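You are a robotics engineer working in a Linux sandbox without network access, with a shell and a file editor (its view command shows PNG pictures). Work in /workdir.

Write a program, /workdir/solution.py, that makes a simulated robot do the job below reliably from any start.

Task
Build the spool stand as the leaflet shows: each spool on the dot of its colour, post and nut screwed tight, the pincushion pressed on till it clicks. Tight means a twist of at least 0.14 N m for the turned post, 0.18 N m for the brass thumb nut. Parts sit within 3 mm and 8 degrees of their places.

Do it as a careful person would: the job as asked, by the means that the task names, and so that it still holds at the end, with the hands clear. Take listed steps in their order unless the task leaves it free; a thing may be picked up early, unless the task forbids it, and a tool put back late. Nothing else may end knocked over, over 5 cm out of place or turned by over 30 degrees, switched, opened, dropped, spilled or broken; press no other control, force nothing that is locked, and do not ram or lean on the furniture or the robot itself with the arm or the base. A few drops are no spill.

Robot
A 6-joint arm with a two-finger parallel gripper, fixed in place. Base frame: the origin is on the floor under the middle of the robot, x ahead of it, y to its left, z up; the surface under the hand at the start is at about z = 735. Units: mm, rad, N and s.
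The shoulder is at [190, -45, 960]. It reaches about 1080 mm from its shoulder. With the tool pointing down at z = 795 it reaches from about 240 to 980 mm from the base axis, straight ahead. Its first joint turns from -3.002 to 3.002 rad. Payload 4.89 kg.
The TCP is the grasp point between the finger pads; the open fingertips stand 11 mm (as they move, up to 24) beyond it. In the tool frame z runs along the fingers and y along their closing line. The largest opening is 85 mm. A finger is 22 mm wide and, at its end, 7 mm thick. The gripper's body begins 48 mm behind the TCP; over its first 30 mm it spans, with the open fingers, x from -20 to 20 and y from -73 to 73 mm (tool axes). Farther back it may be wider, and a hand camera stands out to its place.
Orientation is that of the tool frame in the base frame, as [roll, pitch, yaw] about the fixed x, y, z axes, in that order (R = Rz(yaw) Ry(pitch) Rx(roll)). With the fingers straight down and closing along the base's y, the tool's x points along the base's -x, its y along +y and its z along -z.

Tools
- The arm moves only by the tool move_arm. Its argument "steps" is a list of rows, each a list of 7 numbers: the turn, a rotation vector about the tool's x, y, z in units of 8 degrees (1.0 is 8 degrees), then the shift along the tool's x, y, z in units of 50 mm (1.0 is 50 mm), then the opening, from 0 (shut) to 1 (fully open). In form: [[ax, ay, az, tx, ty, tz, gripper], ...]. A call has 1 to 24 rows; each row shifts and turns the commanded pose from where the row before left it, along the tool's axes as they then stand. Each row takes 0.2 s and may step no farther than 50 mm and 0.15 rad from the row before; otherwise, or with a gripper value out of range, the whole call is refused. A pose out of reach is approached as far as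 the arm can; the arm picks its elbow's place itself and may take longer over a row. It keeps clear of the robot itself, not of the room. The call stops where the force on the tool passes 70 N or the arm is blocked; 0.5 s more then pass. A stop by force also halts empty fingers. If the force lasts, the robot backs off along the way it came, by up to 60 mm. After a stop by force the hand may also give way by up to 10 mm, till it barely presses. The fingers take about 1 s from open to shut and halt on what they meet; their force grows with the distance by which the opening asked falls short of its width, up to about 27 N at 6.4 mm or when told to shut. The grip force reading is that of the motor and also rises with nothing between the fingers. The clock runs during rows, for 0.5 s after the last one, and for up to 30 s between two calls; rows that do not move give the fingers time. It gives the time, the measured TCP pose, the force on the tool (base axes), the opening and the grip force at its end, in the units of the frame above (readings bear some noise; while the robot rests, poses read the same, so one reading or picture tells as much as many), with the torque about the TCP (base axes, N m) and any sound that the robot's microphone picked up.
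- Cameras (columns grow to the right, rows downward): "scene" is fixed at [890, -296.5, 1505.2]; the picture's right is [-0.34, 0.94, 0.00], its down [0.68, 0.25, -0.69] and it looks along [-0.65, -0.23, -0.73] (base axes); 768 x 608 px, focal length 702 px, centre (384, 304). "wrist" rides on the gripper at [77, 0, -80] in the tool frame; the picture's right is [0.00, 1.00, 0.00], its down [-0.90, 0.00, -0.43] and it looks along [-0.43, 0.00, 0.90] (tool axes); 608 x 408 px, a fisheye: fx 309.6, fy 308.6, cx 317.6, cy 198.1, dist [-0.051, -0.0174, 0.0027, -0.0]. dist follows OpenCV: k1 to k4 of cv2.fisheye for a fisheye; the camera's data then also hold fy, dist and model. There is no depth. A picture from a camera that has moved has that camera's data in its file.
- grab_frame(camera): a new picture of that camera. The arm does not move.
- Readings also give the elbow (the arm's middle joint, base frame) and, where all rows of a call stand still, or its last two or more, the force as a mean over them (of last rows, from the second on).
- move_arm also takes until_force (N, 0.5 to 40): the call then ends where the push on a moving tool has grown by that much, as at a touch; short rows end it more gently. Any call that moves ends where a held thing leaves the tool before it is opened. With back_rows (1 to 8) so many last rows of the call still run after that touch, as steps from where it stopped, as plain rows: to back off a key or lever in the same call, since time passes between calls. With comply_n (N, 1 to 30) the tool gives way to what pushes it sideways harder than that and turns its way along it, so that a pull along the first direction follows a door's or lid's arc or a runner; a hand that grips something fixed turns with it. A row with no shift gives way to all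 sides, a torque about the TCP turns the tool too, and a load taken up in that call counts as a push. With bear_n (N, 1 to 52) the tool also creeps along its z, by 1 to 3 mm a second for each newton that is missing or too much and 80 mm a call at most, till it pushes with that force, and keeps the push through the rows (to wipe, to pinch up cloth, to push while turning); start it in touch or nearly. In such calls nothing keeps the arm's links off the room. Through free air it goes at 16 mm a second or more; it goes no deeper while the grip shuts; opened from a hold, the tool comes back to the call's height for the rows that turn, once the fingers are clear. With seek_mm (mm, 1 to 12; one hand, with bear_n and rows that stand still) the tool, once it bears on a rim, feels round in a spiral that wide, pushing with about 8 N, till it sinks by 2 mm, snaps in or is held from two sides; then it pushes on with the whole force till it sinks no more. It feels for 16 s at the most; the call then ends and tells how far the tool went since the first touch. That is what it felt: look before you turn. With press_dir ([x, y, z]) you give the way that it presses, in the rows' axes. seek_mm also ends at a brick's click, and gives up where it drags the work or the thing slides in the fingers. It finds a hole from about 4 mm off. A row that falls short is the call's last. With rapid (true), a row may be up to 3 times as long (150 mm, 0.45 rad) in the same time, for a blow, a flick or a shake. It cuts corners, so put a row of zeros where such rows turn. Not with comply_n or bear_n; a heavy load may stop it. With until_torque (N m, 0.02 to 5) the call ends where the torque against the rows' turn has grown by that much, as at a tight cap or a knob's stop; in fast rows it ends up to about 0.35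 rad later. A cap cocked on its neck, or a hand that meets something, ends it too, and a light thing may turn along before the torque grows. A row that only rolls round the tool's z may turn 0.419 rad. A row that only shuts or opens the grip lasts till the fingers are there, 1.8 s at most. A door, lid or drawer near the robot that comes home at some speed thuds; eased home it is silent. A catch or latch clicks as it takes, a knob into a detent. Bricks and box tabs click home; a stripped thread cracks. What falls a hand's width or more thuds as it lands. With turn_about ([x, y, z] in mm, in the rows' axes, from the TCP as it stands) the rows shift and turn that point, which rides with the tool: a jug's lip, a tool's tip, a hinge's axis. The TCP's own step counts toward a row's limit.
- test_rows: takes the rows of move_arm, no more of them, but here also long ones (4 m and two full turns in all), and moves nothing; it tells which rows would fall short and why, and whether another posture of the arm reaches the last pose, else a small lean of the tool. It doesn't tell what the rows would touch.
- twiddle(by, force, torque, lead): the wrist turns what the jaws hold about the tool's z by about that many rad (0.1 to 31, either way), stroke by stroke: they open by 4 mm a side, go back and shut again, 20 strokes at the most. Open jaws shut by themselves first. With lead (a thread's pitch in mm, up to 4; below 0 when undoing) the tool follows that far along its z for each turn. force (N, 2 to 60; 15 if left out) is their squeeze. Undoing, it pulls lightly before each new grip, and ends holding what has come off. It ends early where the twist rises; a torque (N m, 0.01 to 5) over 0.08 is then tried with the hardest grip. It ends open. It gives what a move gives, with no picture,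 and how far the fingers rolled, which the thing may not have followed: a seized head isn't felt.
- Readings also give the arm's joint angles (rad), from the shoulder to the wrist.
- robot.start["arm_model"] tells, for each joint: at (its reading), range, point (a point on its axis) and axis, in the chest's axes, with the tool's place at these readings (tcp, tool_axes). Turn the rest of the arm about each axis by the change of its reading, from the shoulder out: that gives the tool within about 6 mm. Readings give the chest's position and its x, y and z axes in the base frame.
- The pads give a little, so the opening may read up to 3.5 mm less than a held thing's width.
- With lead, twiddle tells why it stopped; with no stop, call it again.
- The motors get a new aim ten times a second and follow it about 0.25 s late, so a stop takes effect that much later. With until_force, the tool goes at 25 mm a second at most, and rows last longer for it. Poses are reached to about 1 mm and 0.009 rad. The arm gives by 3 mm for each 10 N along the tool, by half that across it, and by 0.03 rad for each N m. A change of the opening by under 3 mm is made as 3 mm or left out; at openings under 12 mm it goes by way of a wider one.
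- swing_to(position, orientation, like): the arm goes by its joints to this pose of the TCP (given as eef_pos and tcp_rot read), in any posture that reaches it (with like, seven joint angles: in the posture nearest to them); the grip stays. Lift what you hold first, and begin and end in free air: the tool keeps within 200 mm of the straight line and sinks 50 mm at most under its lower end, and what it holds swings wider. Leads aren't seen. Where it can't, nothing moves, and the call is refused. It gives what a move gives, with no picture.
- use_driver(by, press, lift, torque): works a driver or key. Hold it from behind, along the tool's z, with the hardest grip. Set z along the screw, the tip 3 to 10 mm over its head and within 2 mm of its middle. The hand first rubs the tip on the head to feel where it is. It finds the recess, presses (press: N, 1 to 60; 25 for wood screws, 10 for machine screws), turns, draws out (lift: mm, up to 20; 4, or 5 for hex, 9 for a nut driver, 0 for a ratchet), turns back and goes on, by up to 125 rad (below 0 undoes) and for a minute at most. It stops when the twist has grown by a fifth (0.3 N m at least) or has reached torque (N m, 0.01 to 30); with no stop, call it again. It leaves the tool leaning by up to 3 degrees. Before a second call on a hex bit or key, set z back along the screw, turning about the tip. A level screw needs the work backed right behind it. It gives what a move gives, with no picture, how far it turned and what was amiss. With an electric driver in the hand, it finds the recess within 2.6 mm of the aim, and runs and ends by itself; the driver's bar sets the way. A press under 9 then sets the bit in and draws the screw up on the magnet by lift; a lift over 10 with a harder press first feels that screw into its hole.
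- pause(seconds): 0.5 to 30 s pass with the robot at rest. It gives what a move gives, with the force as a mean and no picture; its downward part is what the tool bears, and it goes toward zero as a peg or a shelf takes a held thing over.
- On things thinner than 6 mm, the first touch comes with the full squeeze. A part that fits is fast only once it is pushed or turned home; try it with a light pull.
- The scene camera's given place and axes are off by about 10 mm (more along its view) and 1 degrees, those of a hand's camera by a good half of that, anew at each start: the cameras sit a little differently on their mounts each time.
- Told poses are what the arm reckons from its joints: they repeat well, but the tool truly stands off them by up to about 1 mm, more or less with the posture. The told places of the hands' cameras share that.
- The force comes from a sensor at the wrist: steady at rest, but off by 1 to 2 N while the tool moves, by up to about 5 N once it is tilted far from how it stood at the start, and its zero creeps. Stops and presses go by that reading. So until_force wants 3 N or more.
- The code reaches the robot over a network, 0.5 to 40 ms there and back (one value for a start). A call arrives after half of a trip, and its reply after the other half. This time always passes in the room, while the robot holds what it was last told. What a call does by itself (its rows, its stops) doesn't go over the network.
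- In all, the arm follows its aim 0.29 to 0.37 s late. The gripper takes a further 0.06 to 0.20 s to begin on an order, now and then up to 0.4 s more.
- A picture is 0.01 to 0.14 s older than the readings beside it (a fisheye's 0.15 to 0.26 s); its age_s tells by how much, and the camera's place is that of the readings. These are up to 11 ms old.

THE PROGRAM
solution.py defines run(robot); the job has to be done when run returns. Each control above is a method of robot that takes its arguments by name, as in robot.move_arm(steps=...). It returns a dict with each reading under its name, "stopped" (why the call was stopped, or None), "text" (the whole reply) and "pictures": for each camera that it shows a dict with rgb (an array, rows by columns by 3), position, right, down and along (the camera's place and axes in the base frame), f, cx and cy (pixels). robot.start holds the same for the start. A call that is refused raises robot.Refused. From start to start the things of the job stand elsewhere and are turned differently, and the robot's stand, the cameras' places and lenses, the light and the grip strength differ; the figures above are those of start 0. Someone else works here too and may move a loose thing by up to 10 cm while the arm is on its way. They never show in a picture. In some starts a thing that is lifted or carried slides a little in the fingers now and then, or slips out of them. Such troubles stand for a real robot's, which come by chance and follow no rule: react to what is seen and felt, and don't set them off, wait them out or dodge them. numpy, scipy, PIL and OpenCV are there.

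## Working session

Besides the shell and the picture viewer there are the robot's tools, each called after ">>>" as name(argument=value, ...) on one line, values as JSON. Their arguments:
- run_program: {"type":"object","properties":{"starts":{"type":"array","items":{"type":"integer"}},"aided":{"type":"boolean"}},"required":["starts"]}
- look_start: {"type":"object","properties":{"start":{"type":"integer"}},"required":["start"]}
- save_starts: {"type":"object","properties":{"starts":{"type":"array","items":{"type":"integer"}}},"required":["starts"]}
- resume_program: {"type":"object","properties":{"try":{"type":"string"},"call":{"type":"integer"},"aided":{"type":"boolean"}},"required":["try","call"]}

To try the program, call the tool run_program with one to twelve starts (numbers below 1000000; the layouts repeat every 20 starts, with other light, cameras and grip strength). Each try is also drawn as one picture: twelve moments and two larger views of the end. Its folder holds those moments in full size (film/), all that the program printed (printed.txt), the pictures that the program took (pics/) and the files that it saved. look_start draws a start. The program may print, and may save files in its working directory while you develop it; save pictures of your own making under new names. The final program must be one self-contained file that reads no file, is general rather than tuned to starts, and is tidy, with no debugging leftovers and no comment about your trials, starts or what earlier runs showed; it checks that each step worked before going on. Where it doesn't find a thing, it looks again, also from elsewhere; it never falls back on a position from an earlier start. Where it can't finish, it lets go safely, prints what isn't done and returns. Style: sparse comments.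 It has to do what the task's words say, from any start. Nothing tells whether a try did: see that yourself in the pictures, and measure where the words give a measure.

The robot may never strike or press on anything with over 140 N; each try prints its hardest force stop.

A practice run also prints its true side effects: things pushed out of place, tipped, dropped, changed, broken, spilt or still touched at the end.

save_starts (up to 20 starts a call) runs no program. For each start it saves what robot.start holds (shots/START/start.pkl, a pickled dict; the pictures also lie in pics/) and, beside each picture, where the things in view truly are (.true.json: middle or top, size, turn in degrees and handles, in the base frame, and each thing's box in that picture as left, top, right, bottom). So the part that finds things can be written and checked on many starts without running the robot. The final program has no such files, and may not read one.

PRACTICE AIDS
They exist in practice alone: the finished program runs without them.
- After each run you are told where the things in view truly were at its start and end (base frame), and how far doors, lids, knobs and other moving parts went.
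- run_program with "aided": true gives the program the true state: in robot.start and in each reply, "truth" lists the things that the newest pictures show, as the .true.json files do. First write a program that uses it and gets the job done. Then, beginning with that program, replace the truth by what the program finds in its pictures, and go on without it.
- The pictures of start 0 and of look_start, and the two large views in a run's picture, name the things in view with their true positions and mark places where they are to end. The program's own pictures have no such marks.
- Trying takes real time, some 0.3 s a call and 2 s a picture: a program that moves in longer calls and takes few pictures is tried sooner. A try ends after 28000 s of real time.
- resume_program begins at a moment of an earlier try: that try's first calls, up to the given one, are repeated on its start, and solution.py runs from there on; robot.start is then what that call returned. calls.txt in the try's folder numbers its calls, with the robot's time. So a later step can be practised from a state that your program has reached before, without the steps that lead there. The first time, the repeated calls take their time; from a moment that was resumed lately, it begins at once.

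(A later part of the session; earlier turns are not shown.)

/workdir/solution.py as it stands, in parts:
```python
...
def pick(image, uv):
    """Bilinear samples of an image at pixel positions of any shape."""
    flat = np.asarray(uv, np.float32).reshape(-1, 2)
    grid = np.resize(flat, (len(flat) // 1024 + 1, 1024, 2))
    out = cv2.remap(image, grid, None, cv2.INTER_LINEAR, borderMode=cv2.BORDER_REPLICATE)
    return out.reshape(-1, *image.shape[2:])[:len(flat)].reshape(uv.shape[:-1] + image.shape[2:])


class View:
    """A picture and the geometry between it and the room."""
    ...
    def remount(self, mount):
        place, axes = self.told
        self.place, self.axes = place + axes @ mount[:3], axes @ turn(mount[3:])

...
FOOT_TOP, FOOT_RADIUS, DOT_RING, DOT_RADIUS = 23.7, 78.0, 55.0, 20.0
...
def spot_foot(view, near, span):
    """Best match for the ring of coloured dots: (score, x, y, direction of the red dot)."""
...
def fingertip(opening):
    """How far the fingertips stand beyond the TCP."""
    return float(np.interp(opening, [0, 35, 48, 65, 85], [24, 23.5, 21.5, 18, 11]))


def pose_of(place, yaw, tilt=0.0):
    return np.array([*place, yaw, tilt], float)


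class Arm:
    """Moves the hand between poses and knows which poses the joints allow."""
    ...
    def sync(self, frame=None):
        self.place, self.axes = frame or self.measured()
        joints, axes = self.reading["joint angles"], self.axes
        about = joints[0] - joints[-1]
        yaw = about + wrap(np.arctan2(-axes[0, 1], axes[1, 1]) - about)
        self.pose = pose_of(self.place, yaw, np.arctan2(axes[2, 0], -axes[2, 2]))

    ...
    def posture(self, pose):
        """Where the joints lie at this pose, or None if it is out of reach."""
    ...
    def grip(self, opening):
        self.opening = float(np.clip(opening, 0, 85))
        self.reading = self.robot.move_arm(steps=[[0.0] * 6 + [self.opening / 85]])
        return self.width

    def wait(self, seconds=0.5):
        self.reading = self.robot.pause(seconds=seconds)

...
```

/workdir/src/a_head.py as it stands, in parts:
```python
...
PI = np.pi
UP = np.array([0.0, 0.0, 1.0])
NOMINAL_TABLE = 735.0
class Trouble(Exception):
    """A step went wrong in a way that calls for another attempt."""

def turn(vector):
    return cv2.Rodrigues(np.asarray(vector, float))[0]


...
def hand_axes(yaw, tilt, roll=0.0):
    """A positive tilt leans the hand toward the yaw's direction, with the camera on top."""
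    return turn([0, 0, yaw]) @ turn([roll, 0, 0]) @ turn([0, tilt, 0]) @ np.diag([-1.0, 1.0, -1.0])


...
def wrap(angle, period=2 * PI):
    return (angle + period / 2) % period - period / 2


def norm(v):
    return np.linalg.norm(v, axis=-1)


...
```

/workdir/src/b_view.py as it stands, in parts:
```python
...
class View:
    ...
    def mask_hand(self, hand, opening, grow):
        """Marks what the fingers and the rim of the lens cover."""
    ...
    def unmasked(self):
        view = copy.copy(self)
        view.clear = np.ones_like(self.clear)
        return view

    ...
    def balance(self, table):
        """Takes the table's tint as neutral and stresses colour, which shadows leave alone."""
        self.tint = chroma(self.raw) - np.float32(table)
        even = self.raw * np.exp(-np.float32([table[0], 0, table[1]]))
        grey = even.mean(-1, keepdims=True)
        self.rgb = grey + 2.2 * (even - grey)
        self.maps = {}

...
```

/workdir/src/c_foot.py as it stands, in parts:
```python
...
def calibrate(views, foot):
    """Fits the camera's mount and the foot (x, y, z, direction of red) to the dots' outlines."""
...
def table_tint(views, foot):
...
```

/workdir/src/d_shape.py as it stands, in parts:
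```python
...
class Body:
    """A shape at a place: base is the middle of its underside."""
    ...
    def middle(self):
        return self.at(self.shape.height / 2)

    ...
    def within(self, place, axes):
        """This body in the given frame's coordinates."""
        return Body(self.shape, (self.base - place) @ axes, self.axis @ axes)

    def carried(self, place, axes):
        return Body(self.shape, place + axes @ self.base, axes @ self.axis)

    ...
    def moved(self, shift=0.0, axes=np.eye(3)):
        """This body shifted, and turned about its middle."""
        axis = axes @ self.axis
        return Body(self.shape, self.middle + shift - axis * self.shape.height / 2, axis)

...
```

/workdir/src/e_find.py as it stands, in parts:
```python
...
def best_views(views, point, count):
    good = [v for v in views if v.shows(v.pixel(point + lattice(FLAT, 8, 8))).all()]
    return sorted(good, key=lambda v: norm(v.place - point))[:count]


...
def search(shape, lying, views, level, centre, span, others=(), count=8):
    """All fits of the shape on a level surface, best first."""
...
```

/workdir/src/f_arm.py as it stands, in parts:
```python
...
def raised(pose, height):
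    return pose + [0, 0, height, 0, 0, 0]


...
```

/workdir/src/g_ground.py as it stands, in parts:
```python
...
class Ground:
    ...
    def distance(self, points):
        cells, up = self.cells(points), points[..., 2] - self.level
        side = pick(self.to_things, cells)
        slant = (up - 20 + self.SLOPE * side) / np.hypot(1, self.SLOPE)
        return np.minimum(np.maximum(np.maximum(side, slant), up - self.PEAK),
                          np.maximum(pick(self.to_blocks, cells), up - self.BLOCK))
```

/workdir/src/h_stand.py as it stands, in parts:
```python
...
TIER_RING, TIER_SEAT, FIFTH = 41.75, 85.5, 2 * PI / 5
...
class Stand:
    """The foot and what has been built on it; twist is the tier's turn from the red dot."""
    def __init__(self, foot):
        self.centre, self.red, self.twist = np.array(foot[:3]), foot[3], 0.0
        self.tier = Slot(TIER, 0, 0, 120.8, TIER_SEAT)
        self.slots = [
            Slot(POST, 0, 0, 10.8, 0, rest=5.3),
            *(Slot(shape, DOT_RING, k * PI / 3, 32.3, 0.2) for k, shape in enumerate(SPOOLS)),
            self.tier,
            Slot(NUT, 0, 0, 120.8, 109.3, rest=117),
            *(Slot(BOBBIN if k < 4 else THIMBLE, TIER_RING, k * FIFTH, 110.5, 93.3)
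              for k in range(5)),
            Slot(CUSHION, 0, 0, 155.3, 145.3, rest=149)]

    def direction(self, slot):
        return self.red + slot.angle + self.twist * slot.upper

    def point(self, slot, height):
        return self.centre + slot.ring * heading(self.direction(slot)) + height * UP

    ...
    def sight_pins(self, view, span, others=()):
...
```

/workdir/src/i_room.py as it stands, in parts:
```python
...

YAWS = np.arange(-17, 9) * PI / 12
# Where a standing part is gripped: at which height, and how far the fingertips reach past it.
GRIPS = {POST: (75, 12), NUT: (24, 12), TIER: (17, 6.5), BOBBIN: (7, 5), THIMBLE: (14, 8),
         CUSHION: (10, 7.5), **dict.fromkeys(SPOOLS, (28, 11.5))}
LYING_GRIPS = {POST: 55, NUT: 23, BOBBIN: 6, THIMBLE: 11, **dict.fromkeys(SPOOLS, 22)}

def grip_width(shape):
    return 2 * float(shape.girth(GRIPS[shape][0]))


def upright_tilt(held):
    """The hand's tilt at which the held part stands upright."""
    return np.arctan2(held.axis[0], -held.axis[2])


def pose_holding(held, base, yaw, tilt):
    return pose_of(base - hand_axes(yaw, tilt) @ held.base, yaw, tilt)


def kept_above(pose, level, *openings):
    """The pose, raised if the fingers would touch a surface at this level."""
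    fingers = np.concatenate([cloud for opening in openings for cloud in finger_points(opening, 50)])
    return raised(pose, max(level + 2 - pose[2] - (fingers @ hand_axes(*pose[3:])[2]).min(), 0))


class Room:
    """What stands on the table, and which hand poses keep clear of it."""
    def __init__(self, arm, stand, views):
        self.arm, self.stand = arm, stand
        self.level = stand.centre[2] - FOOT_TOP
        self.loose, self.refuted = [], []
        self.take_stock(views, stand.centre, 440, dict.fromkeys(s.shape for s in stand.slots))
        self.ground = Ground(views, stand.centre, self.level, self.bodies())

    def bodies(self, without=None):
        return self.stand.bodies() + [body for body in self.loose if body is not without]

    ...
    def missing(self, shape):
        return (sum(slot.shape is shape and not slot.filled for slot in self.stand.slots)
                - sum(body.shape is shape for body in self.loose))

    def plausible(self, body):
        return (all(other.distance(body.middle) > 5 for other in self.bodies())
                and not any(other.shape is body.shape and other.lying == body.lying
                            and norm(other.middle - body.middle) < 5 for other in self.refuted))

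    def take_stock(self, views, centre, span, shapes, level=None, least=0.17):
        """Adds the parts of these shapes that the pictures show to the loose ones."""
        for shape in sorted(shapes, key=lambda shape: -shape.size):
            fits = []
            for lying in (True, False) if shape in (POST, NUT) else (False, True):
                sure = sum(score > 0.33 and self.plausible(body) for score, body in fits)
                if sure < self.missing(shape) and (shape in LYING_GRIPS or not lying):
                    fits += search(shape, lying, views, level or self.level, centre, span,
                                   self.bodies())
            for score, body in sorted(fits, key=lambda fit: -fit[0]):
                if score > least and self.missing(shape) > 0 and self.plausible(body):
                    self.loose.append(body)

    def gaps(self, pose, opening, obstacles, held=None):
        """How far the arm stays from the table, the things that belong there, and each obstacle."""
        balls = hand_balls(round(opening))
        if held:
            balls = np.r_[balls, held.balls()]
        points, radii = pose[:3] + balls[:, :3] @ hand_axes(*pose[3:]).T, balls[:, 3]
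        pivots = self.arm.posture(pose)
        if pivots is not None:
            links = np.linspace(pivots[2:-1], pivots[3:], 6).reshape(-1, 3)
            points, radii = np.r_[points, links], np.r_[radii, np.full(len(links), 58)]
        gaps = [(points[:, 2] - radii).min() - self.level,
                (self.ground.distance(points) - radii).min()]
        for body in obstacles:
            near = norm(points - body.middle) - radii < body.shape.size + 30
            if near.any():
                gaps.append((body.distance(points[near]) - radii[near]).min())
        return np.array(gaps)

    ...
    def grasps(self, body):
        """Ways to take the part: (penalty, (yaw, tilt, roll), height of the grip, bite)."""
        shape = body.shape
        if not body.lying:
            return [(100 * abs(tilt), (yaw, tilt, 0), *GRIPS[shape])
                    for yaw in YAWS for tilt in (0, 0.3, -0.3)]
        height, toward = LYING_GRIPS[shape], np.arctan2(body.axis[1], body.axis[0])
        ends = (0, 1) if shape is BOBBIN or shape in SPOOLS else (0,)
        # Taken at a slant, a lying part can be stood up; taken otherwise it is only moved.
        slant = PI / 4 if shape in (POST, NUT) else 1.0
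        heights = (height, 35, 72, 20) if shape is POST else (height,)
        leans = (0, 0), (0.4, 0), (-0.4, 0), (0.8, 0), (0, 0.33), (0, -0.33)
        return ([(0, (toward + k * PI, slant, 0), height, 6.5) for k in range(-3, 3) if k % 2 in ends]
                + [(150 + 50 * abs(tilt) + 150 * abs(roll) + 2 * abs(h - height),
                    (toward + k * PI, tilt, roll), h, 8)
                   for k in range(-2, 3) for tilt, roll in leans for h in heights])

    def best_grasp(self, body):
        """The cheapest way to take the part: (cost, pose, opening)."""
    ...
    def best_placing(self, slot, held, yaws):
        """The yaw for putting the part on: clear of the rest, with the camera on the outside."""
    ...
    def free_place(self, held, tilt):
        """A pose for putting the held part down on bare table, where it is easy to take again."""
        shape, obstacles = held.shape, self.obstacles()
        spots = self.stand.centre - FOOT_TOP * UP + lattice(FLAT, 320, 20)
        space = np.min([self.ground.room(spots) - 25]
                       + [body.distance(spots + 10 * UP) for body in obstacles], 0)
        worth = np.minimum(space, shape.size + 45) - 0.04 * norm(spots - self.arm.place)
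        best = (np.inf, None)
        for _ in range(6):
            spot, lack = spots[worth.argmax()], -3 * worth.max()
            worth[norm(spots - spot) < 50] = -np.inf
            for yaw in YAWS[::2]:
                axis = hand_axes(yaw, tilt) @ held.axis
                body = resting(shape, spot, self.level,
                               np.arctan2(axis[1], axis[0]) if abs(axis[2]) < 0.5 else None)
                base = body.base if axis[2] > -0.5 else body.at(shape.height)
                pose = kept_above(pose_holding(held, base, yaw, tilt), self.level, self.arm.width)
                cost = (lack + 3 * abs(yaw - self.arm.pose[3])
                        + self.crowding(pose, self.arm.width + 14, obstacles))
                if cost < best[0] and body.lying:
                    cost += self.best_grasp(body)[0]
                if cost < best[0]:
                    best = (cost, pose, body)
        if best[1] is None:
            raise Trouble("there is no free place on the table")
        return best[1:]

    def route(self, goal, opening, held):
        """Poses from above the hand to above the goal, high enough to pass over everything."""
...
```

```bash
cd /workdir && tail -n +49 runs/016_start1/printed.txt | cut -c1-200 | grep -v "bobbin"; grep -h -E "^(tw|[0-9]+ )" runs/01[0-2]_start1/printed.txt | cut -c1-210 | head -50
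```

```text
shut 617.2 [167.5, -479.6, 759.0] [-3.138, 0.002, 0.642] F [-1.2, 0.0, 0.3] T [0.02, -0.17, -0.01] w 46.8 32.4 | []
lift 618.9 [167.5, -479.6, 970.3] [-3.138, 0.002, 0.642] F [-0.9, 0.7, -1.0] T [-0.09, -0.1, -0.03] w 46.8 32.4 | []
   TRUE brass thumb nut [450.0, -585.0, 891.0] -6.0 0 [868.0, 914.0]
   TRUE pincushion top [451.0, -586.0, 938.0] -15.0 0 [918.0, 958.0]
stopped []
touch 627.2 [450.3, -584.9, 929.3] [-3.138, 0.003, 1.643] F [-1.1, 0.8, 0.7] T [-0.05, -0.12, -0.01] w 46.8 32.5 | ['stopped in row 16: the force on the tool changed by as much as was ask']
   TRUE pincushion top [450.0, -585.0, 925.0] -15.0 0 [905.0, 944.0]
press 628.0 [450.3, -584.9, 929.2] [-3.138, 0.003, 1.643] F [-0.9, 0.9, 2.5] T [-0.05, -0.1, 0.0] w 46.8 32.3 | []
press 628.9 [450.3, -585.0, 929.1] [-3.14, 0.003, 1.643] F [-1.4, 1.2, 6.7] T [0.0, -0.13, -0.01] w 46.8 32.4 | []
press 629.7 [450.3, -585.1, 929.1] [-3.14, 0.003, 1.643] F [-1.5, 1.7, 8.7] T [0.01, -0.11, 0.0] w 46.8 32.5 | []
press 630.5 [450.3, -585.1, 929.0] [-3.14, 0.005, 1.643] F [-1.7, 2.3, 12.6] T [0.08, -0.06, -0.02] w 46.8 32.5 | []
press 631.4 [450.2, -585.2, 929.0] [-3.14, 0.005, 1.643] F [-1.8, 3.0, 14.8] T [0.03, -0.05, 0.0] w 46.8 32.5 | []
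press 632.2 [450.2, -585.2, 928.9] [-3.14, 0.007, 1.642] F [-2.1, 3.6, 18.7] T [0.06, -0.07, -0.01] w 46.8 32.0 | []
press 633.0 [450.0, -585.0, 928.1] [-3.14, 0.006, 1.643] F [-2.9, 4.5, 19.6] T [0.16, -0.12, -0.02] w 46.8 32.6 | ['heard: snap']
press 633.9 [450.2, -584.9, 928.1] [-3.14, 0.006, 1.643] F [-4.8, 3.8, 23.3] T [0.16, -0.09, -0.02] w 46.8 32.4 | []
press 634.7 [450.1, -584.9, 928.1] [-3.142, 0.006, 1.643] F [-3.1, 4.3, 25.2] T [0.16, -0.13, -0.02] w 46.8 32.3 | []
press 635.5 [450.0, -585.1, 928.0] [-3.142, 0.006, 1.643] F [-3.3, 5.5, 29.2] T [0.07, -0.07, -0.02] w 46.8 32.3 | []
press 636.4 [450.2, -585.0, 928.0] [-3.14, 0.006, 1.643] F [-5.6, 5.6, 30.8] T [0.1, -0.04, -0.03] w 46.8 31.8 | []
press 637.2 [450.0, -585.1, 927.9] [3.141, 0.007, 1.641] F [-3.5, 6.6, 34.7] T [0.07, 0.01, -0.07] w 46.8 33.3 | []
   TRUE pincushion top [450.0, -586.0, 924.0] -15.0 0 [904.0, 943.0]
up 638.1 [450.0, -585.1, 928.0] [-3.14, 0.007, 1.641] F [-2.2, 2.5, 12.8] T [-0.13, -0.09, -0.07] w 46.8 32.1 | []
open 639.7 [450.0, -585.0, 927.9] [-3.14, 0.007, 1.641] F [-0.4, 0.2, 0.7] T [0.01, -0.04, -0.01] w 62.4 0.0 | []
   TRUE upper tier [450.0, -585.0, 857.0] -112.0 0 [844.0, 869.0]
   TRUE brass thumb nut [450.0, -585.0, 891.0] -6.0 0 [868.0, 914.0]
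   TRUE pincushion top [450.0, -585.0, 924.0] -15.0 0 [904.0, 943.0]
   TRUE upper tier [450.0, -585.0, 857.0] -112.0 0 [844.0, 869.0]
   TRUE brass thumb nut [450.0, -585.0, 891.0] -6.0 0 [868.0, 914.0]
   TRUE pincushion top [450.0, -585.0, 924.0] -15.0 0 [904.0, 943.0]
0 2.18 [-0.04, -0.07, 0.23] [-0.7, 0.2, -0.6] [] None []
1 2.147 [-0.05, -0.08, 0.24] [-0.8, 0.2, 0.0] [] None []
2 2.108 [-0.01, -0.08, 0.21] [-0.8, 0.0, -0.1] [] None []
3 2.079 [0.01, -0.14, 0.22] [-1.2, -0.1, 0.1] [] None []
4 2.044 [-0.1, 0.04, 0.32] [-0.7, 1.7, -0.4] [] None []
5 2.007 [-0.06, -0.03, 0.27] [-1.3, 2.0, 0.5] [] None []
6 1.971 [-0.02, -0.01, 0.23] [-0.5, 0.3, 0.4] [] None []
7 1.935 [0.0, -0.04, 0.22] [-0.6, 1.4, 0.3] [] None []
8 1.903 [0.07, -0.09, 0.13] [-1.1, -0.5, -0.1] [] None []
9 1.864 [-0.01, -0.05, 0.26] [-0.7, -0.2, 0.5] [] None []
10 1.836 [-0.11, -0.08, 0.33] [-0.6, 0.3, 0.4] [] None []
11 1.808 [-0.02, -0.05, 0.57] [-0.8, -0.2, 0.5] [] None []
12 1.77 [-0.03, 0.11, 0.49] [-0.7, -0.5, 0.3] [] None []
13 1.74 [-0.02, -0.15, 0.45] [-1.0, 0.2, 0.3] [] None []
14 1.698 [-0.03, -0.08, 0.57] [-1.1, 0.0, 0.6] [] None []
15 1.667 [0.02, -0.16, 0.49] [-1.0, 0.1, 0.2] [] None []
16 1.634 [0.0, -0.01, 0.52] [-0.6, 1.1, 0.1] [] None []
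17 1.59 [0.02, -0.05, 0.4] [-1.4, 3.2, 0.4] [] None []
18 1.56 [-0.01, 0.03, 0.47] [-0.3, 1.8, 0.5] [] None []
19 1.525 [0.09, -0.02, 0.4] [-1.5, 2.0, 1.0] [] None []
20 1.487 [-0.02, 0.03, 0.43] [0.2, 1.3, -0.1] [] None []
21 1.454 [-0.02, -0.03, 0.33] [-1.0, 0.3, 0.5] [] None []
22 1.419 [-0.02, 0.13, 0.3] [0.3, 2.3, 0.4] [] None []
23 1.381 [-0.06, -0.07, 0.28] [-0.8, -0.4, 0.1] [] None []
tw 139.6 [449.8, -585.4, 846.6] [3.135, 0.001, 1.81] F [-0.4, -0.1, 0.4] T [0.01, -0.05, -0.01] w 44.8 0.0 | the twist at the wrist rose to the torque asked for ['mean force: [-0.37, 0.02, 0.41]', 'fingers roll
tw 152.1 [450.0, -585.5, 846.5] [3.138, 0.0, 1.728] F [-0.9, 0.3, 0.3] T [-0.03, -0.14, -0.01] w 44.0 0.0 | the twist at the wrist rose to the torque asked for ['mean force: [-0.92, 0.03, 0.19]', 'fingers rolle
```

```bash
cd /workdir && sed -i 's/145.3, rest=149/145.3, rest=146.3/' src/h_stand.py && python3 - <<'E'
s=open('/workdir/src/i_room.py').read()
s=s.replace("self.loose, self.refuted = [], []","self.loose, self.sure, self.refuted = [], set(), []")
a=s.index("    def plausible(self");b=s.index("    def gaps(self")
s=s[:a]+'''    def plausible(self, score, body):
        refuted = any(other.shape is body.shape and norm(other.middle - body.middle) < 5
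                      for other in self.refuted)
        return (score > (SURE if refuted else 0.17)
                and all(other.distance(body.middle) > 5 for other in self.bodies()))

    def note(self, body, sure=True):
        self.loose.append(body)
        if sure:
            self.sure.add(body)

    def take_stock(self, views, centre, span, level=None):
        """Brings the list of loose parts up to date with the pictures."""
        for body in list(self.loose):
            seen = best_views(views, body.middle, 4)
            if (len(seen) > 1 and norm((body.middle - centre)[:2]) < span
                    and locate(body, seen, 4, others=self.bodies(body))[0] < 0.08):
                self.loose.remove(body)
        for shape in sorted(GRIPS, key=lambda shape: -shape.size):
            fits = []
            for lying in (True, False) if shape in (POST, NUT) else (False, True):
                sure = sum(fit[0] > SURE and self.plausible(*fit) for fit in fits)
                if sure < self.missing(shape) and (shape in LYING_GRIPS or not lying):
                    fits += search(shape, lying, views, level or self.level, centre, span,
                                   self.bodies())
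            for score, body in sorted(fits, key=lambda fit: -fit[0]):
                if self.missing(shape) > 0 and self.plausible(score, body):
                    self.note(body, score > SURE)

'''+s[b:]
s=s.replace("self.take_stock(views, stand.centre, 440, dict.fromkeys(s.shape for s in stand.slots))","self.take_stock(views, stand.centre, TABLE_SPAN)")
s=s.replace("YAWS = np.arange(-17, 9) * PI / 12\n","YAWS = np.arange(-17, 9) * PI / 12\nTABLE_SPAN, SURE = 440.0, 0.33\n")
s=s.replace("ends = (0, 1) if shape is BOBBIN or shape in SPOOLS else (0,)","ends = (0, 1) if shape in REVERSIBLE else (0,)")
s=s.replace("\n\ndef grip_width","REVERSIBLE = {BOBBIN, *SPOOLS}\n\n\ndef grip_width",1)
s=s.replace("                base = body.base if axis[2] > -0.5 else body.at(shape.height)\n","").replace("pose_holding(held, base, yaw, tilt), self.level, self.arm.width)","pose_holding(held, body.base, yaw, tilt), self.level,\n                                  self.arm.width)")
open('/workdir/src/i_room.py','w').write(s)
E
cat > src/j_job.py <<'E'

# ---------------------------------------------------------------- the job

SURVEY = [(-260, 120), (-260, -100), (0, -100), (240, -100), (240, 120), (0, 120)]
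CALIBRATION = [(-1.57, 0.6), (-3.6, 0), (-2.1, -0.35), (-0.5, 0), (1.1, 0.1)]
PECKS = [(0, 0), (1.3, 0), (-1.3, 0), (0, 1.3), (0, -1.3), (2.4, 0), (-2.4, 0)]
TWISTS = {POST: (0.28, 0.17), NUT: (0.31, 0.22)}  # N m: aimed for, and the least accepted
HOVER, PITCH = 55.0, 1.25


class Job:
    def __init__(self, robot):
        self.robot, self.arm = robot, Arm(robot)
        self.mount, self.tint = np.zeros(6), None
        self.stand = self.room = self.held = self.last_seen = None
        place, axes = View(robot.start["pictures"]["wrist"]).told
        self.camera = (place - self.arm.place) @ self.arm.axes, self.arm.axes.T @ axes

    # Moving

    def move(self, *goals, **options):
        """Returns whether a touch ended the move, if it was to feel for one."""
        stop = self.arm.move(*goals, **options)
        self.check_hold(stop)
        if stop and ("until_force" not in options or "reach" in stop):
            raise Trouble(f"the arm stopped: {stop}")
        return bool(stop)

    def check_hold(self, stop=None):
        if self.held and ("left the tool" in (stop or "")
                          or self.arm.width < grip_width(self.held.shape) - 7):
            name, self.held, self.last_seen = self.held.shape.name, None, self.arm.place
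            raise Trouble(f"the {name} slipped out")

    def travel(self, goal):
        if self.room is None:
            return self.move(goal)
        opening = self.arm.width if self.held else max(self.arm.width, self.arm.opening)
        path = self.room.route(goal, opening, self.held)
        for leg in path[:1], path[1:], [goal]:
            if np.abs(np.array(leg) - self.arm.pose).max() > 1e-6:
                self.move(*leg)

    def rise(self, height):
        self.move(raised(self.arm.pose, height), step=20)

    def release(self):
        self.held = None
        self.arm.grip(self.arm.width + 11)

    # Looking

    def look(self):
        self.arm.wait()
        self.check_hold()
        view = View(self.robot.grab_frame(camera="wrist")["pictures"]["wrist"], self.mount)
        axes = view.told[1] @ self.camera[1].T
        self.arm.sync((view.told[0] - axes @ self.camera[0], axes))
        view.mask_hand((self.arm.place, axes), self.arm.width, 12 if self.tint is None else 3)
        if self.tint is not None:
            view.balance(self.tint)
        return view

    def look_from(self, place, yaw, tilt):
        """A picture with the camera at this place, or as near to it as the arm reaches."""
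        pose = pose_of(place - hand_axes(yaw, tilt) @ self.camera[0], yaw, tilt)
        for _ in range(12):
            if self.arm.posture(pose) is not None:
                break
            pose[:2] += 0.04 * (self.arm.pivots[0, :2] - pose[:2])
        self.travel(pose)
        return self.look()

    def look_at(self, point, distance, yaw, tilt):
        place = point - distance * hand_axes(yaw, tilt) @ [-0.35, 0, 0.937]
        return self.look_from(place, yaw, tilt)

    def survey(self, centre, yaw=-PI / 2):
        self.arm.opening = 0
        return [self.look_from(np.array([centre[0] + x, centre[1] + y, NOMINAL_TABLE + 395]), yaw, 0.25)
                for x, y in SURVEY]

    def begin(self):
        """Finds the foot, calibrates the hand's camera on it, and takes stock of the table."""
        views = [View(picture) for picture in self.robot.start["pictures"].values()]
        centre, span = self.arm.place, 700
        for attempt in range(4):
            self.move(pose_of([*self.arm.place[:2], NOMINAL_TABLE + 325], self.arm.pose[3]))
            score, *foot = max(spot_foot(view, centre, span) for view in views)
            if score > 0.6:
                centre = np.array(foot[:2])
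            else:
                centre = centre + 0.5 * (self.robot.start["pictures"]["scene"]["position"][:2] - centre[:2])
            views, span = self.survey(centre), 440
            score, *foot = max(spot_foot(view, centre, 120) for view in best_views(
                views, np.r_[centre, NOMINAL_TABLE], 3))
            if score < 0.7:
                continue
            foot = np.insert(foot, 2, NOMINAL_TABLE + FOOT_TOP)
            self.arm.opening = 85
            close = [self.look_at(foot[:3], 200, *angles) for angles in CALIBRATION]
            foot, mount, quality = calibrate(close, foot)
            if quality > 0.5:
                break
        else:
            raise Trouble("the foot was not found")
        self.mount, self.tint, views = mount, table_tint(close, foot), views + close
        for view in views:
            view.remount(mount)
            view.mask_hand(view.hand, view.opening, 3)
            view.balance(self.tint)
        self.stand = Stand(foot)
        self.room = Room(self.arm, self.stand, views)

    def look_for(self, shape):
        """Searches where the part was last seen, then the whole table, then on the stand."""
        room, centre = self.room, self.stand.centre
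        if self.last_seen is not None:
            spot, self.last_seen = np.r_[self.last_seen[:2], room.level], None
            self.travel(raised(self.arm.pose, 30))
            self.arm.opening = 0
            views = [self.look_at(spot, 270, yaw, 0) for yaw in (-2.7, -1.2, 0.3)]
            room.take_stock(views, spot, 150)
        for yaw in -PI / 2, -3.3, 0.2:
            if self.known(shape):
                return
            views = self.survey(centre, yaw)
            room.take_stock(views, centre, TABLE_SPAN)
            if not any(body in room.sure for body in self.known(shape)):
                views += [self.look_at(centre, 260, about, 0.35) for about in (-3.6, -2.1, -0.6, 1)]
                room.take_stock(views, centre, 130)
                room.take_stock(views, centre, FOOT_RADIUS, centre[2])
                if self.stand.tier.filled:
                    room.take_stock(views, centre, TIER.radius, centre[2] + TIER_SEAT + 7.5)
        if not self.known(shape):
            raise Lost(f"the {shape.name} was not found")

    def known(self, shape):
        return [body for body in self.room.loose if body.shape is shape]

    def confirm(self, body):
        """Measures a loose part anew from close by."""
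        view, others = self.look(), self.room.bodies(body)
        trials = [body, body.moved(axes=turn(PI * UP))][:1 + body.lying]
        score, seen = max((locate(trial, [view], 14, FLAT, UP, 0.3 * body.lying, others)
                           for trial in trials), key=lambda fit: fit[0])
        self.room.loose.remove(body)
        if score < (0.16 if body in self.room.sure else 0.27):
            self.room.refuted.append(body)
            self.last_seen = body.middle
            raise Trouble(f"the {body.shape.name} is not where it was")
        self.room.note(seen)
        return seen

    def track(self, view):
        """Follows the held part if it has slid in the fingers. Returns it as it is in the room."""
        body, views = self.held.carried(*view.hand), [view.unmasked()]
        x, y, z = view.hand[1].T
        free = locate(body, views, 9, np.array([x, z]), y, 0.25)
        slid = locate(body, views, 9, z[None])
        if free[0] > 0.15:
            fit = slid[1] if slid[0] > 0.8 * free[0] else free[1]
            if norm(fit.base - body.base) > 1.0:
                body, self.held = fit, fit.within(*view.hand)
        return body

    def sight(self):
        """Measures the held part and the stand anew."""
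        view = self.look()
        others = [self.track(view)] if self.held else []
        if not self.stand.sight(view, others):
            self.find_stand()
            raise Trouble("the stand is not where it was")
        return view

    def find_stand(self):
        stand = self.stand
        views = [self.look_at(stand.centre, 300, yaw, 0.25) for yaw in (-2.4, -0.6)]
        if stand.tier.filled:
            score, tier = locate(stand.body(stand.tier), views, 110)
            if score > 0.2:
                stand.centre[:2] = tier.base[:2]
                stand.sight_pins(views[-1], FIFTH / 2)
        else:
            score, x, y, red = max(spot_foot(view, stand.centre, 190) for view in views)
            if score > 0.6:
                stand.centre[:2], stand.red = (x, y), red
        for view in views * 2:
            stand.sight(view, [self.held.carried(*view.hand)] if self.held else [])

    # Handling

    def take(self, shape):
        if not self.known(shape):
            self.look_for(shape)
        body = min(self.known(shape), key=lambda b: (b not in self.room.sure, b.lying))
        for measured in range(4):
            _, pose, opening = self.room.best_grasp(body)
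            if pose is None:
                raise Lost(f"the {shape.name} is out of reach")
            off = raised(pose, HOVER) - self.arm.pose
            if measured and norm(off[:3]) < 15 and norm(off[3:]) < 0.2 or measured == 3:
                break
            self.arm.opening = opening
            self.travel(raised(pose, HOVER))
            body = self.confirm(body)
        self.arm.opening = opening
        self.move(raised(pose, HOVER - 3))
        if self.move(pose, step=5, until_force=5):
            self.rise(HOVER)
            raise Trouble(f"the hand met something on its way to the {shape.name}")
        self.room.loose.remove(body)
        self.last_seen = body.middle
        if abs(self.arm.grip(0) - grip_width(shape)) > 4.5:
            self.arm.grip(opening)
            self.rise(HOVER)
            raise Trouble(f"the {shape.name} was not caught")
        view = self.look()
        side = self.arm.axes[:, 1] * [1, 1, 0]
        body = body.moved(side * ((self.arm.place - body.middle) @ self.arm.axes[:, 1]))
        body = locate(body, [view.unmasked()], 3, FLAT, UP, 0.1 * body.lying)[1]
        if shape in REVERSIBLE and body.axis @ self.arm.axes[:, 2] > 0:
            body = Body(shape, body.at(shape.height), -body.axis)
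        self.held = body.within(*view.hand)

    def set_down(self):
        """Puts the held part on bare table: standing if the grip allows it, else lying."""
        tilt = upright_tilt(self.held)
        if abs(tilt) > 0.65:
            tilt = wrap(tilt + PI / 2, PI)
        pose, body = self.room.free_place(self.held, tilt)
        self.travel(raised(pose, 20))
        self.move(pose, step=2, until_force=4)
        self.release()
        self.room.note(body)
        self.rise(HOVER)

    def fetch(self, shape):
        """Gets the part into a grip in which it can be held upright."""
        for _ in range(4):
            if not self.held:
                self.take(shape)
            if abs(upright_tilt(self.held)) < (0.95 if shape in TWISTS else 0.45):
                return
            self.set_down()
        raise Trouble(f"the {shape.name} could not be stood up")

    def depth(self, slot):
        """How far the held part's underside is below the tip of its pin."""
        base = self.held.carried(self.arm.place, self.arm.axes).base
        return self.stand.point(slot, slot.tip)[2] - base[2]

    def insert(self, slot):
        """Lowers the held part over its pin, and lets go only once it has sunk onto it."""
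        cost, yaw = self.room.best_placing(slot, self.held, YAWS)
        if cost == np.inf:
            raise Trouble("the stand is out of reach with this grip")

        def pose(height, aside=(0, 0)):
            base = self.stand.point(slot, height) + turn(yaw * UP) @ [*aside, 0]
            return pose_holding(self.held, base, yaw, upright_tilt(self.held))

        # The tier would hide the stand, so it is held to one side for the first look.
        self.travel(pose(slot.tip + 22, (85 * (slot.shape is TIER), 0)))
        self.sight()
        self.move(pose(slot.tip + 22))
        for aside in PECKS:
            self.move(pose(slot.tip + 6, aside), step=5, until_force=5)
            self.sight()
            self.move(pose(slot.tip + 4, aside), step=2)
            bottom = kept_above(pose(slot.rest - 1.5, aside),
                                self.stand.point(slot, slot.rest)[2] - 1.5, self.arm.width)
            self.move(bottom, step=1, until_force=4)
            self.track(self.look())
            if self.depth(slot) > 0.55 * (slot.tip - slot.rest):
                return
        raise Trouble(f"the {slot.shape.name} did not go onto its pin")

    def seen_at(self, slot, view):
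        body = self.stand.body(slot)
        others = [b for b in self.stand.bodies() if norm(b.base - body.base) > 1e-6]
        score, seen = locate(body, [view], 4, others=others)
        return score > 0.15 and norm(seen.base - body.base) < 2.2

    def check(self, slot):
        """Whether the part sits where it should; if in doubt, also as seen from other sides."""
        if self.seen_at(slot, self.sight()):
            return True
        inward = self.stand.direction(slot) + PI
        for yaw in wrap(inward + np.array([0.5, -0.5]) + 1.2) - 1.2:
            self.look_at(self.stand.body(slot).middle, 170, np.clip(yaw, -3.9, 1.5), 0.3)
            if self.seen_at(slot, self.sight()):
                return True
        return False

    def put_on(self, slot):
        self.insert(slot)
        if slot.shape is CUSHION:
            slot.done = self.press()
        self.release()
        slot.height = slot.seat if slot.done else slot.rest
        self.rise(35)

    def grip_from_above(self, slot, yaw):
        """Brings the open fingers down around a part at the stand's middle."""
        (height, bite), width = GRIPS[slot.shape], grip_width(slot.shape)

        def pose():
            return pose_of(self.stand.point(slot, slot.height + height - bite + fingertip(width)), yaw)

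        self.arm.opening = width + 14
        self.travel(raised(pose(), 40))
        self.sight()
        self.move(raised(pose(), 35))
        if self.move(pose(), step=5, until_force=5):
            self.rise(40)
            raise Trouble(f"the hand met the {slot.shape.name}")

    def screw(self, slot):
        middle_yaw = self.arm.reading["joint angles"][0]
        if slot.height > slot.seat:
            self.grip_from_above(slot, middle_yaw)
            for _ in range(6):
                self.arm.reading = self.robot.twiddle(by=31, force=15, torque=0.08, lead=PITCH)
                if self.arm.reading["stopped"]:
                    break
            self.arm.sync()
            slot.height = slot.seat
            self.rise(40)
        self.grip_from_above(slot, middle_yaw)
        twist = self.tighten(*TWISTS[slot.shape])
        self.rise(40)
        if twist < TWISTS[slot.shape][1]:
            slot.height = slot.seat + 0.5
            raise Trouble(f"the {slot.shape.name} is not tight")

    def twist(self):
        twists = []
        for _ in range(3):
            self.arm.wait()
            twists.append(self.arm.reading["torque"][2])
        return np.mean(twists)

    def tighten(self, aim, least):
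        """Turns the part in small steps till it resists enough. Returns the greatest twist."""
        opening, zero, twists = self.arm.opening, self.twist(), [0.0]
        self.arm.grip(0)
        for _ in range(24):
            self.move(self.arm.pose - [0, 0, 0, 0.035, 0, 0])
            twists.append(self.twist() - zero)
            slipping = len(twists) > 12 and least < max(twists) < max(twists[:-10]) + 0.01
            if twists[-1] > aim or slipping:
                break
        self.arm.grip(opening)
        return max(twists)

    def turn_tier(self):
        """Turns the tier on the post till one of its pins points to the red dot."""
        for _ in range(3):
            self.stand.sight_pins(self.sight(), FIFTH / 2)
            self.stand.twist = wrap(self.stand.twist, FIFTH)
            if abs(self.stand.twist - 0.02) < 0.04:
                return
            self.grip_from_above(self.stand.tier, np.clip(self.arm.pose[3], -2.8, 0.5))
            opening = self.arm.opening
            self.arm.grip(0)
            self.move(self.arm.pose + [0, 0, 0, 0.02 - self.stand.twist, 0, 0])
            self.arm.grip(opening)
            self.rise(40)
        raise Trouble("the upper tier did not turn")

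    def press(self):
        """Presses straight down in small steps. Returns whether a click was heard."""
        start, zero = self.arm.reading["eef_pos"][2], self.arm.reading["force"][2]
        clicked, force = False, 0
        while not clicked and force < 54 and self.arm.reading["eef_pos"][2] > start - 6:
            self.move(raised(self.arm.pose, -1.5))
            clicked = any(sound in self.arm.reading["text"] for sound in ("snap", "click"))
            force = self.arm.reading["force"][2] - zero
        self.move(pose_of(self.arm.reading["eef_pos"], *self.arm.pose[3:]))
        return clicked

    def press_with_fingertips(self, slot):
        top = pose_of(self.stand.point(slot, slot.rest + slot.shape.height + fingertip(0)), -1.2)
        self.arm.opening = 0
        self.travel(raised(top, 15))
        self.move(raised(top, -6), step=1, until_force=4)
        clicked = self.press()
        self.rise(35)
        if not clicked:
            raise Trouble("the pincushion did not click")
        slot.height = slot.seat

    def fill(self, slot):
        if not slot.filled:
            self.fetch(slot.shape)
            self.put_on(slot)
        if not self.check(slot):
            self.last_seen, slot.height, slot.done = self.stand.point(slot, 0), None, False
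            raise Trouble(f"the {slot.shape.name} is not on its pin")
        if slot.shape in TWISTS:
            self.screw(slot)
            if not self.check(slot):
                slot.height = slot.rest
                raise Trouble(f"the {slot.shape.name} is not screwed down")
        if slot.shape is TIER:
            self.turn_tier()
        if slot.shape is NUT:
            self.stand.sight_pins(self.sight(), 0.4)
        if slot.shape is CUSHION and not slot.done:
            self.press_with_fingertips(slot)
        slot.done = True

    def build(self):
        self.begin()
        for slot in self.stand.slots:
            for attempt in range(1, 11):
                try:
                    if self.held and attempt % 3 == 0:
                        self.set_down()
                    self.fill(slot)
                    break
                except Trouble as trouble:
                    print(f"{slot.shape.name}: {trouble}")
            else:
                raise Lost(f"the {slot.shape.name} could not be put in place")

    def withdraw(self):
        """Puts down what the hand still holds and lifts the hand clear."""
        for _ in range(3):
            try:
                if self.held:
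                    self.set_down()
                self.travel(pose_of([*self.arm.place[:2], NOMINAL_TABLE + 320], self.arm.pose[3]))
                return
            except Trouble as trouble:
                print(trouble)


def run(robot):
    job = Job(robot)
    try:
        job.build()
    except (Trouble, Lost, robot.Refused) as trouble:
        print(f"Stopping: {trouble}")
    job.withdraw()
    left = [slot.shape.name for slot in job.stand.slots if not slot.done] if job.stand else ["all"]
    print("Not done: " + ", ".join(left) if left else "The spool stand is built.")
E
python3 - <<'E'
s=open('/workdir/src/a_head.py').read()
s=s.replace('''def turn(vector):''','''class Lost(Exception):
    """The job cannot go on."""


def turn(vector):''')
open('/workdir/src/a_head.py','w').write(s)
E
cat > dev/z_debug.py <<'E'


# ---- DEBUG
import pickle,time,traceback
np.set_printoptions(precision=1,suppress=True,linewidth=200)
LOG=[];JOB=[None]
def _t(): return f"[{JOB[0].arm.reading['time_s']:.0f}s p{len(LOG)}]"
def _wrap(cls,name,after):
    f=getattr(cls,name)
    def g(self,*a,**k):
        pre=copy.deepcopy((getattr(self,'centre',None),getattr(self,'red',None),getattr(self,'twist',None))) if cls is Stand else getattr(self,'held',None)
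        r=f(self,*a,**k);after(self,pre,r,*a,**k);return r
    setattr(cls,name,g)
def _b(b): return None if b is None else (b.shape.name,b.base.copy(),b.axis.copy())
def _look(j,pre,v):
    LOG.append(dict(pic={k:x for k,x in PIC[0].items()},hand=v.hand,w=v.opening,mount=j.mount,tint=j.tint,held=_b(j.held),truth=TRUTH[0],
      stand=j.stand and (j.stand.centre.copy(),j.stand.red,j.stand.twist,[s.height for s in j.stand.slots]),loose=j.room and [_b(b) for b in j.room.loose],t=j.arm.reading['time_s']))
_wrap(Job,'look',_look)
PIC=[None];TRUTH=[None];SC=[]
_locate=locate
def locate(*a,**k):
    r=_locate(*a,**k);SC.append(r);del SC[:-4];return r
def _true(b):
    c=[(norm(np.array(t['centre'])-b.middle),t) for t in TRUTH[0] or [] if b.shape.name.split()[-1] in t['name'] and 'leaflet' not in t['name']]
    if not c: return ''
    t=min(c,key=lambda x:x[0])[1];return f" err{b.middle-t['centre']} tilt{t['tilt']}"
_wrap(Job,'confirm',lambda j,p,r,b:print(_t(),' confirm',b.shape.name,'%.2f'%max(s[0] for s in SC[-1-b.lying:]),r.middle,'d',r.middle-b.middle,_true(r)))
_wrap(Job,'take',lambda j,p,r,s:print(_t(),'TAKE',s.name,'w',j.arm.width,'%.2f'%SC[-1][0],'held',j.held.base,'tilt %.2f'%upright_tilt(j.held),'pose',j.arm.pose[3:]))
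def _tr(j,pre,r,v):
    b=pre.carried(*v.hand);f,s=SC[-2:];d=lambda q:(q.middle-b.middle)@v.hand[1]
    print(_t(),'  track free %.2f'%f[0],d(f[1]),'%.0fdeg'%np.degrees(norm(f[1].axis-b.axis)),'slid %.2f'%s[0],'%.1f'%d(s[1])[2],'CHANGED' if j.held is not pre else '',_true(r))
_wrap(Job,'track',_tr)
_wrap(Stand,'sight',lambda s,p,r,*a:print(_t(),'  stand',r,'%.2f'%getattr(s,'match',0),s.centre,'d',s.centre-p[0],'red %.1f tw %.1f'%(np.degrees(s.red),np.degrees(s.twist))))
_wrap(Job,'depth',lambda j,p,r,s:print(_t(),' depth %.1f of %.1f'%(r,s.tip-s.rest),'F',j.arm.reading['force'],'off',(j.held.carried(j.arm.place,j.arm.axes).base-j.stand.point(s,s.rest))@turn(j.arm.pose[3]*UP)))
_wrap(Job,'seen_at',lambda j,p,r,s,v:print(_t(),' seen',r,'%.2f'%SC[-1][0],SC[-1][1].base-j.stand.body(s).base,_true(j.stand.body(s))))
_wrap(Job,'twist',lambda j,p,r:print('%.2f'%r,end=' '))
_wrap(Job,'tighten',lambda j,p,r,*a:print(_t(),'TIGHT %.2f'%r))
_wrap(Job,'press',lambda j,p,r,*a:print(_t(),'PRESS',r,PF[0]))
_wrap(Job,'set_down',lambda j,p,r,*a:print(_t(),'SET DOWN',j.room.loose[-1].middle,j.room.loose[-1].axis))
_wrap(Room,'take_stock',lambda r,p,_,*a:print(_t(),'STOCK',' '.join(f"{b.shape.name[:3]}{'' if b in r.sure else '?'}{'_' if b.lying else ''}({b.middle[0]:.0f},{b.middle[1]:.0f})" for b in r.loose)))
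PF=[0]
class Spy:
    def __init__(s,r): s.r=r;s.start=r.start;s.Refused=r.Refused
    def __getattr__(s,n):
        def f(**k):
            o=getattr(s.r,n)(**k)
            if n=='grab_frame': PIC[0]=o['pictures']['wrist'];TRUTH[0]=o.get('truth')
            else:
                h=[l for l in o['text'].split('\n') if 'heard' in l]
                if h: print(_t(),'   ',h,o['force']);PF[0]=o['force']
                if n=='twiddle': print(_t(),'twiddle',o['fingers rolled'],o['stopped'],o['eef_pos'])
                elif o['stopped'] and 'by as much as was ask' not in o['stopped']: print(_t(),'   stop:',o['stopped'],o['eef_pos'])
            return o
        return f
_init=Job.__init__
def _i(s,r): JOB[0]=s;_init(s,r)
Job.__init__=_i
_run=run
def run(robot):
    t0=time.process_time()
    try: _run(Spy(robot))
    except Exception: print(traceback.format_exc())
    finally:
        print('cpu %.0f'%(time.process_time()-t0));pickle.dump(LOG,open('log.pkl','wb'))
E
cat > mk.sh <<'E'
#!/bin/bash
cd /workdir; python3 - "$@" <<'P'
import glob,sys
s="\n\n".join(open(f).read().strip("\n")+"\n" for f in sorted(glob.glob('src/[a-y]_*.py')))
if 'debug' in sys.argv: s+=open('dev/z_debug.py').read()
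open('solution.py','w').write(s);compile(s,'solution.py','exec');print(len(s.split('\n')),'lines')
P
E
chmod +x mk.sh; ./mk.sh debug; python3 -c "import pyflakes" 2>&1; df -h /workdir | tail -1
```

```text
1626 lines
Traceback (most recent call last):
  File "<string>", line 1, in <module>
    import pyflakes
ModuleNotFoundError: No module named 'pyflakes'
/dev/vda        252G  2.4G   79G   3% /
```

>>> run_program(starts=[4], aided=true)

```text
start 4: the program ran to its end; ended at 1298 s after 903 calls; force stops 0; side effects: none; picture: runs/020_start4/film.png
truly, at the start (base frame, mm): red wooden spool middle [567.0, -501.0, 755.0], turned 42.0 degrees; orange wooden spool middle [591.0, -292.0, 755.0], turned -164.0 degrees; yellow wooden spool middle [650.0, -462.0, 755.0], turned 165.0 degrees; green wooden spool middle [629.0, -528.0, 755.0], turned -8.0 degrees; blue wooden spool middle [424.0, -369.0, 755.0], turned -112.0 degrees; purple wooden spool middle [380.0, -659.0, 755.0], turned 73.0 degrees; upper tier middle [150.0, -396.0, 747.0], turned -88.0 degrees; wound steel bobbin middle [438.0, -638.0, 741.0], turned -67.0 degrees; wound steel bobbin middle [651.0, -382.0, 741.0], turned 122.0 degrees; wound steel bobbin middle [576.0, -434.0, 741.0], turned -165.0 degrees; wound steel bobbin middle [547.0, -352.0, 741.0], turned -99.0 degrees; china thimble middle [191.0, -559.0, 747.0], turned 151.0 degrees; turned post middle [346.0, -302.0, 750.0], turned 28.0 degrees; brass thumb nut middle [284.0, -508.0, 749.0], turned -37.0 degrees; pincushion top middle [265.0, -324.0, 754.0], turned -92.0 degrees; grooved post middle [35.0, -470.0, 806.0], turned 180.0 degrees
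truly, at the end (base frame, mm): red wooden spool middle [399.0, -431.0, 779.0], turned 42.0 degrees; orange wooden spool middle [353.0, -458.0, 779.0], turned -88.0 degrees; yellow wooden spool middle [352.0, -513.0, 779.0], turned -136.0 degrees; green wooden spool middle [399.0, -540.0, 779.0], turned 66.0 degrees; blue wooden spool middle [448.0, -513.0, 779.0], turned -172.0 degrees; purple wooden spool middle [448.0, -458.0, 779.0], turned 164.0 degrees; upper tier middle [400.0, -485.0, 857.0], turned -35.0 degrees; wound steel bobbin middle [376.0, -519.0, 858.0], turned 8.0 degrees; wound steel bobbin middle [425.0, -518.0, 858.0], turned -162.0 degrees; wound steel bobbin middle [400.0, -443.0, 858.0], turned -164.0 degrees; wound steel bobbin middle [360.0, -473.0, 858.0], turned -23.0 degrees; china thimble middle [440.0, -471.0, 864.0], turned -141.0 degrees; turned post middle [400.0, -485.0, 820.0], turned 16.0 degrees; brass thumb nut middle [400.0, -485.0, 891.0], turned 86.0 degrees; pincushion top middle [400.0, -485.0, 924.0], turned -33.0 degrees; stand foot middle [400.0, -485.0, 763.0], turned 179.0 degrees
44s p179]  depth -3.6 of 9.0 F [0.8, 0.4, 0.2] off [-3.  -0.9 12.6]
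pincushion: the pincushion did not go onto its pin
[1247s p180]   track free 0.61 [-0.8 -0.   0.4] 4deg slid 0.58 0.0   err[-0.8  0.1  2.2] tilt2
[1247s p180]   stand True 0.63 [ 399.4 -486.   757.3] d [-0.  -0.1  0.1] red 90.1 tw 1.6
[1250s p181]   track free 0.62 [-0.8 -0.   0.4] 4deg slid 0.59 -0.0   err[-0.9 -0.3  2.1] tilt2
[1250s p181]   stand True 0.69 [ 399.5 -486.4  757. ] d [ 0.  -0.4 -0.2] red 90.1 tw 1.6
[1255s p182]   track free 0.60 [-0.8  0.   0.3] 4deg slid 0.57 0.0   err[-0.5 -0.2  2. ] tilt1
[1255s p182]  depth 4.8 of 9.0 F [0.4, 0.5, 0.7] off [-0.  -0.   4.2]
[1258s p183]   track free 0.58 [-0.8  0.   0.4] 4deg slid 0.56 0.0   err[-1.  -0.8  1.4] tilt2
[1258s p183]   stand True 0.69 [ 399.4 -486.1  757. ] d [-0.   0.3 -0. ] red 90.1 tw 1.6
[1262s p184]   track free 0.61 [-0.7  0.   0.3] 4deg slid 0.58 -0.0   err[-0.4  0.2  1.4] tilt2
[1262s p184]  depth -0.6 of 9.0 F [0.7, 1.1, 0.1] off [ 0.6 -0.1  9.6]
[1264s p185]   track free 0.56 [-0.8  0.   0.4] 4deg slid 0.54 0.0   err[-0.5 -0.5  2.4] tilt1
[1264s p185]   stand True 0.69 [ 399.7 -486.1  757.1] d [0.3 0.1 0.1] red 90.1 tw 1.6
[1268s p186]   track free 0.61 [-0.8 -0.   0.3] 4deg slid 0.59 -0.0   err[-0.  -0.   2.4] tilt1
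[1268s p186]  depth -1.5 of 9.0 F [1.8, -2.3, 0.3] off [-1.2 -0.4 10.5]
[1270s p187]   track free 0.61 [-0.8 -0.   0.4] 4deg slid 0.60 0.0   err[-0.1 -0.1  2.1] tilt1
[1270s p187]   stand True 0.67 [ 399.4 -486.1  757.1] d [-0.3 -0.  -0. ] red 90.1 tw 1.6
[1274s p188]   track free 0.60 [-0.8 -0.   0.3] 4deg slid 0.56 -0.0   err[-0.8  0.2  2.3] tilt1
[1274s p188]  depth -1.5 of 9.0 F [0.1, 0.4, -0.4] off [-0.   0.9 10.5]
[1276s p189]   track free 0.56 [-0.8 -0.   0.4] 4deg slid 0.55 0.0   err[-0.4 -0.4  1.9] tilt1
[1276s p189]   stand True 0.67 [ 399.6 -485.9  757.2] d [0.2 0.2 0.1] red 90.1 tw 1.6
[1281s p190]   track free 0.60 [-0.7 -0.   0.3] 4deg slid 0.56 0.0   err[-0.2  0.1  2. ] tilt1
[1281s p190]  depth 5.0 of 9.0 F [0.3, 0.3, 0.4] off [-0.1 -0.8  4. ]
[1286s p190]     ['heard: snap'] [3.0, 2.2, 19.9]
[1288s p190] PRESS True [3.0, 2.2, 19.9]
[1291s p191]   stand True 0.62 [ 399.5 -485.9  757.2] d [-0.1 -0.   0. ] red 90.1 tw 1.6
[1291s p191]  seen False 0.58 [ 1.2 -2.   0. ]  err[-0.5 -0.9 -2. ] tilt0
[1296s p193]   stand True 0.64 [ 399.5 -485.7  756.7] d [ 0.   0.2 -0.5] red 90.1 tw 1.6
[1296s p193]  seen True 0.31 [ 0.1 -1.4  0. ]  err[-0.5 -0.7 -2.5] tilt0
The spool stand is built.
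cpu 71
```

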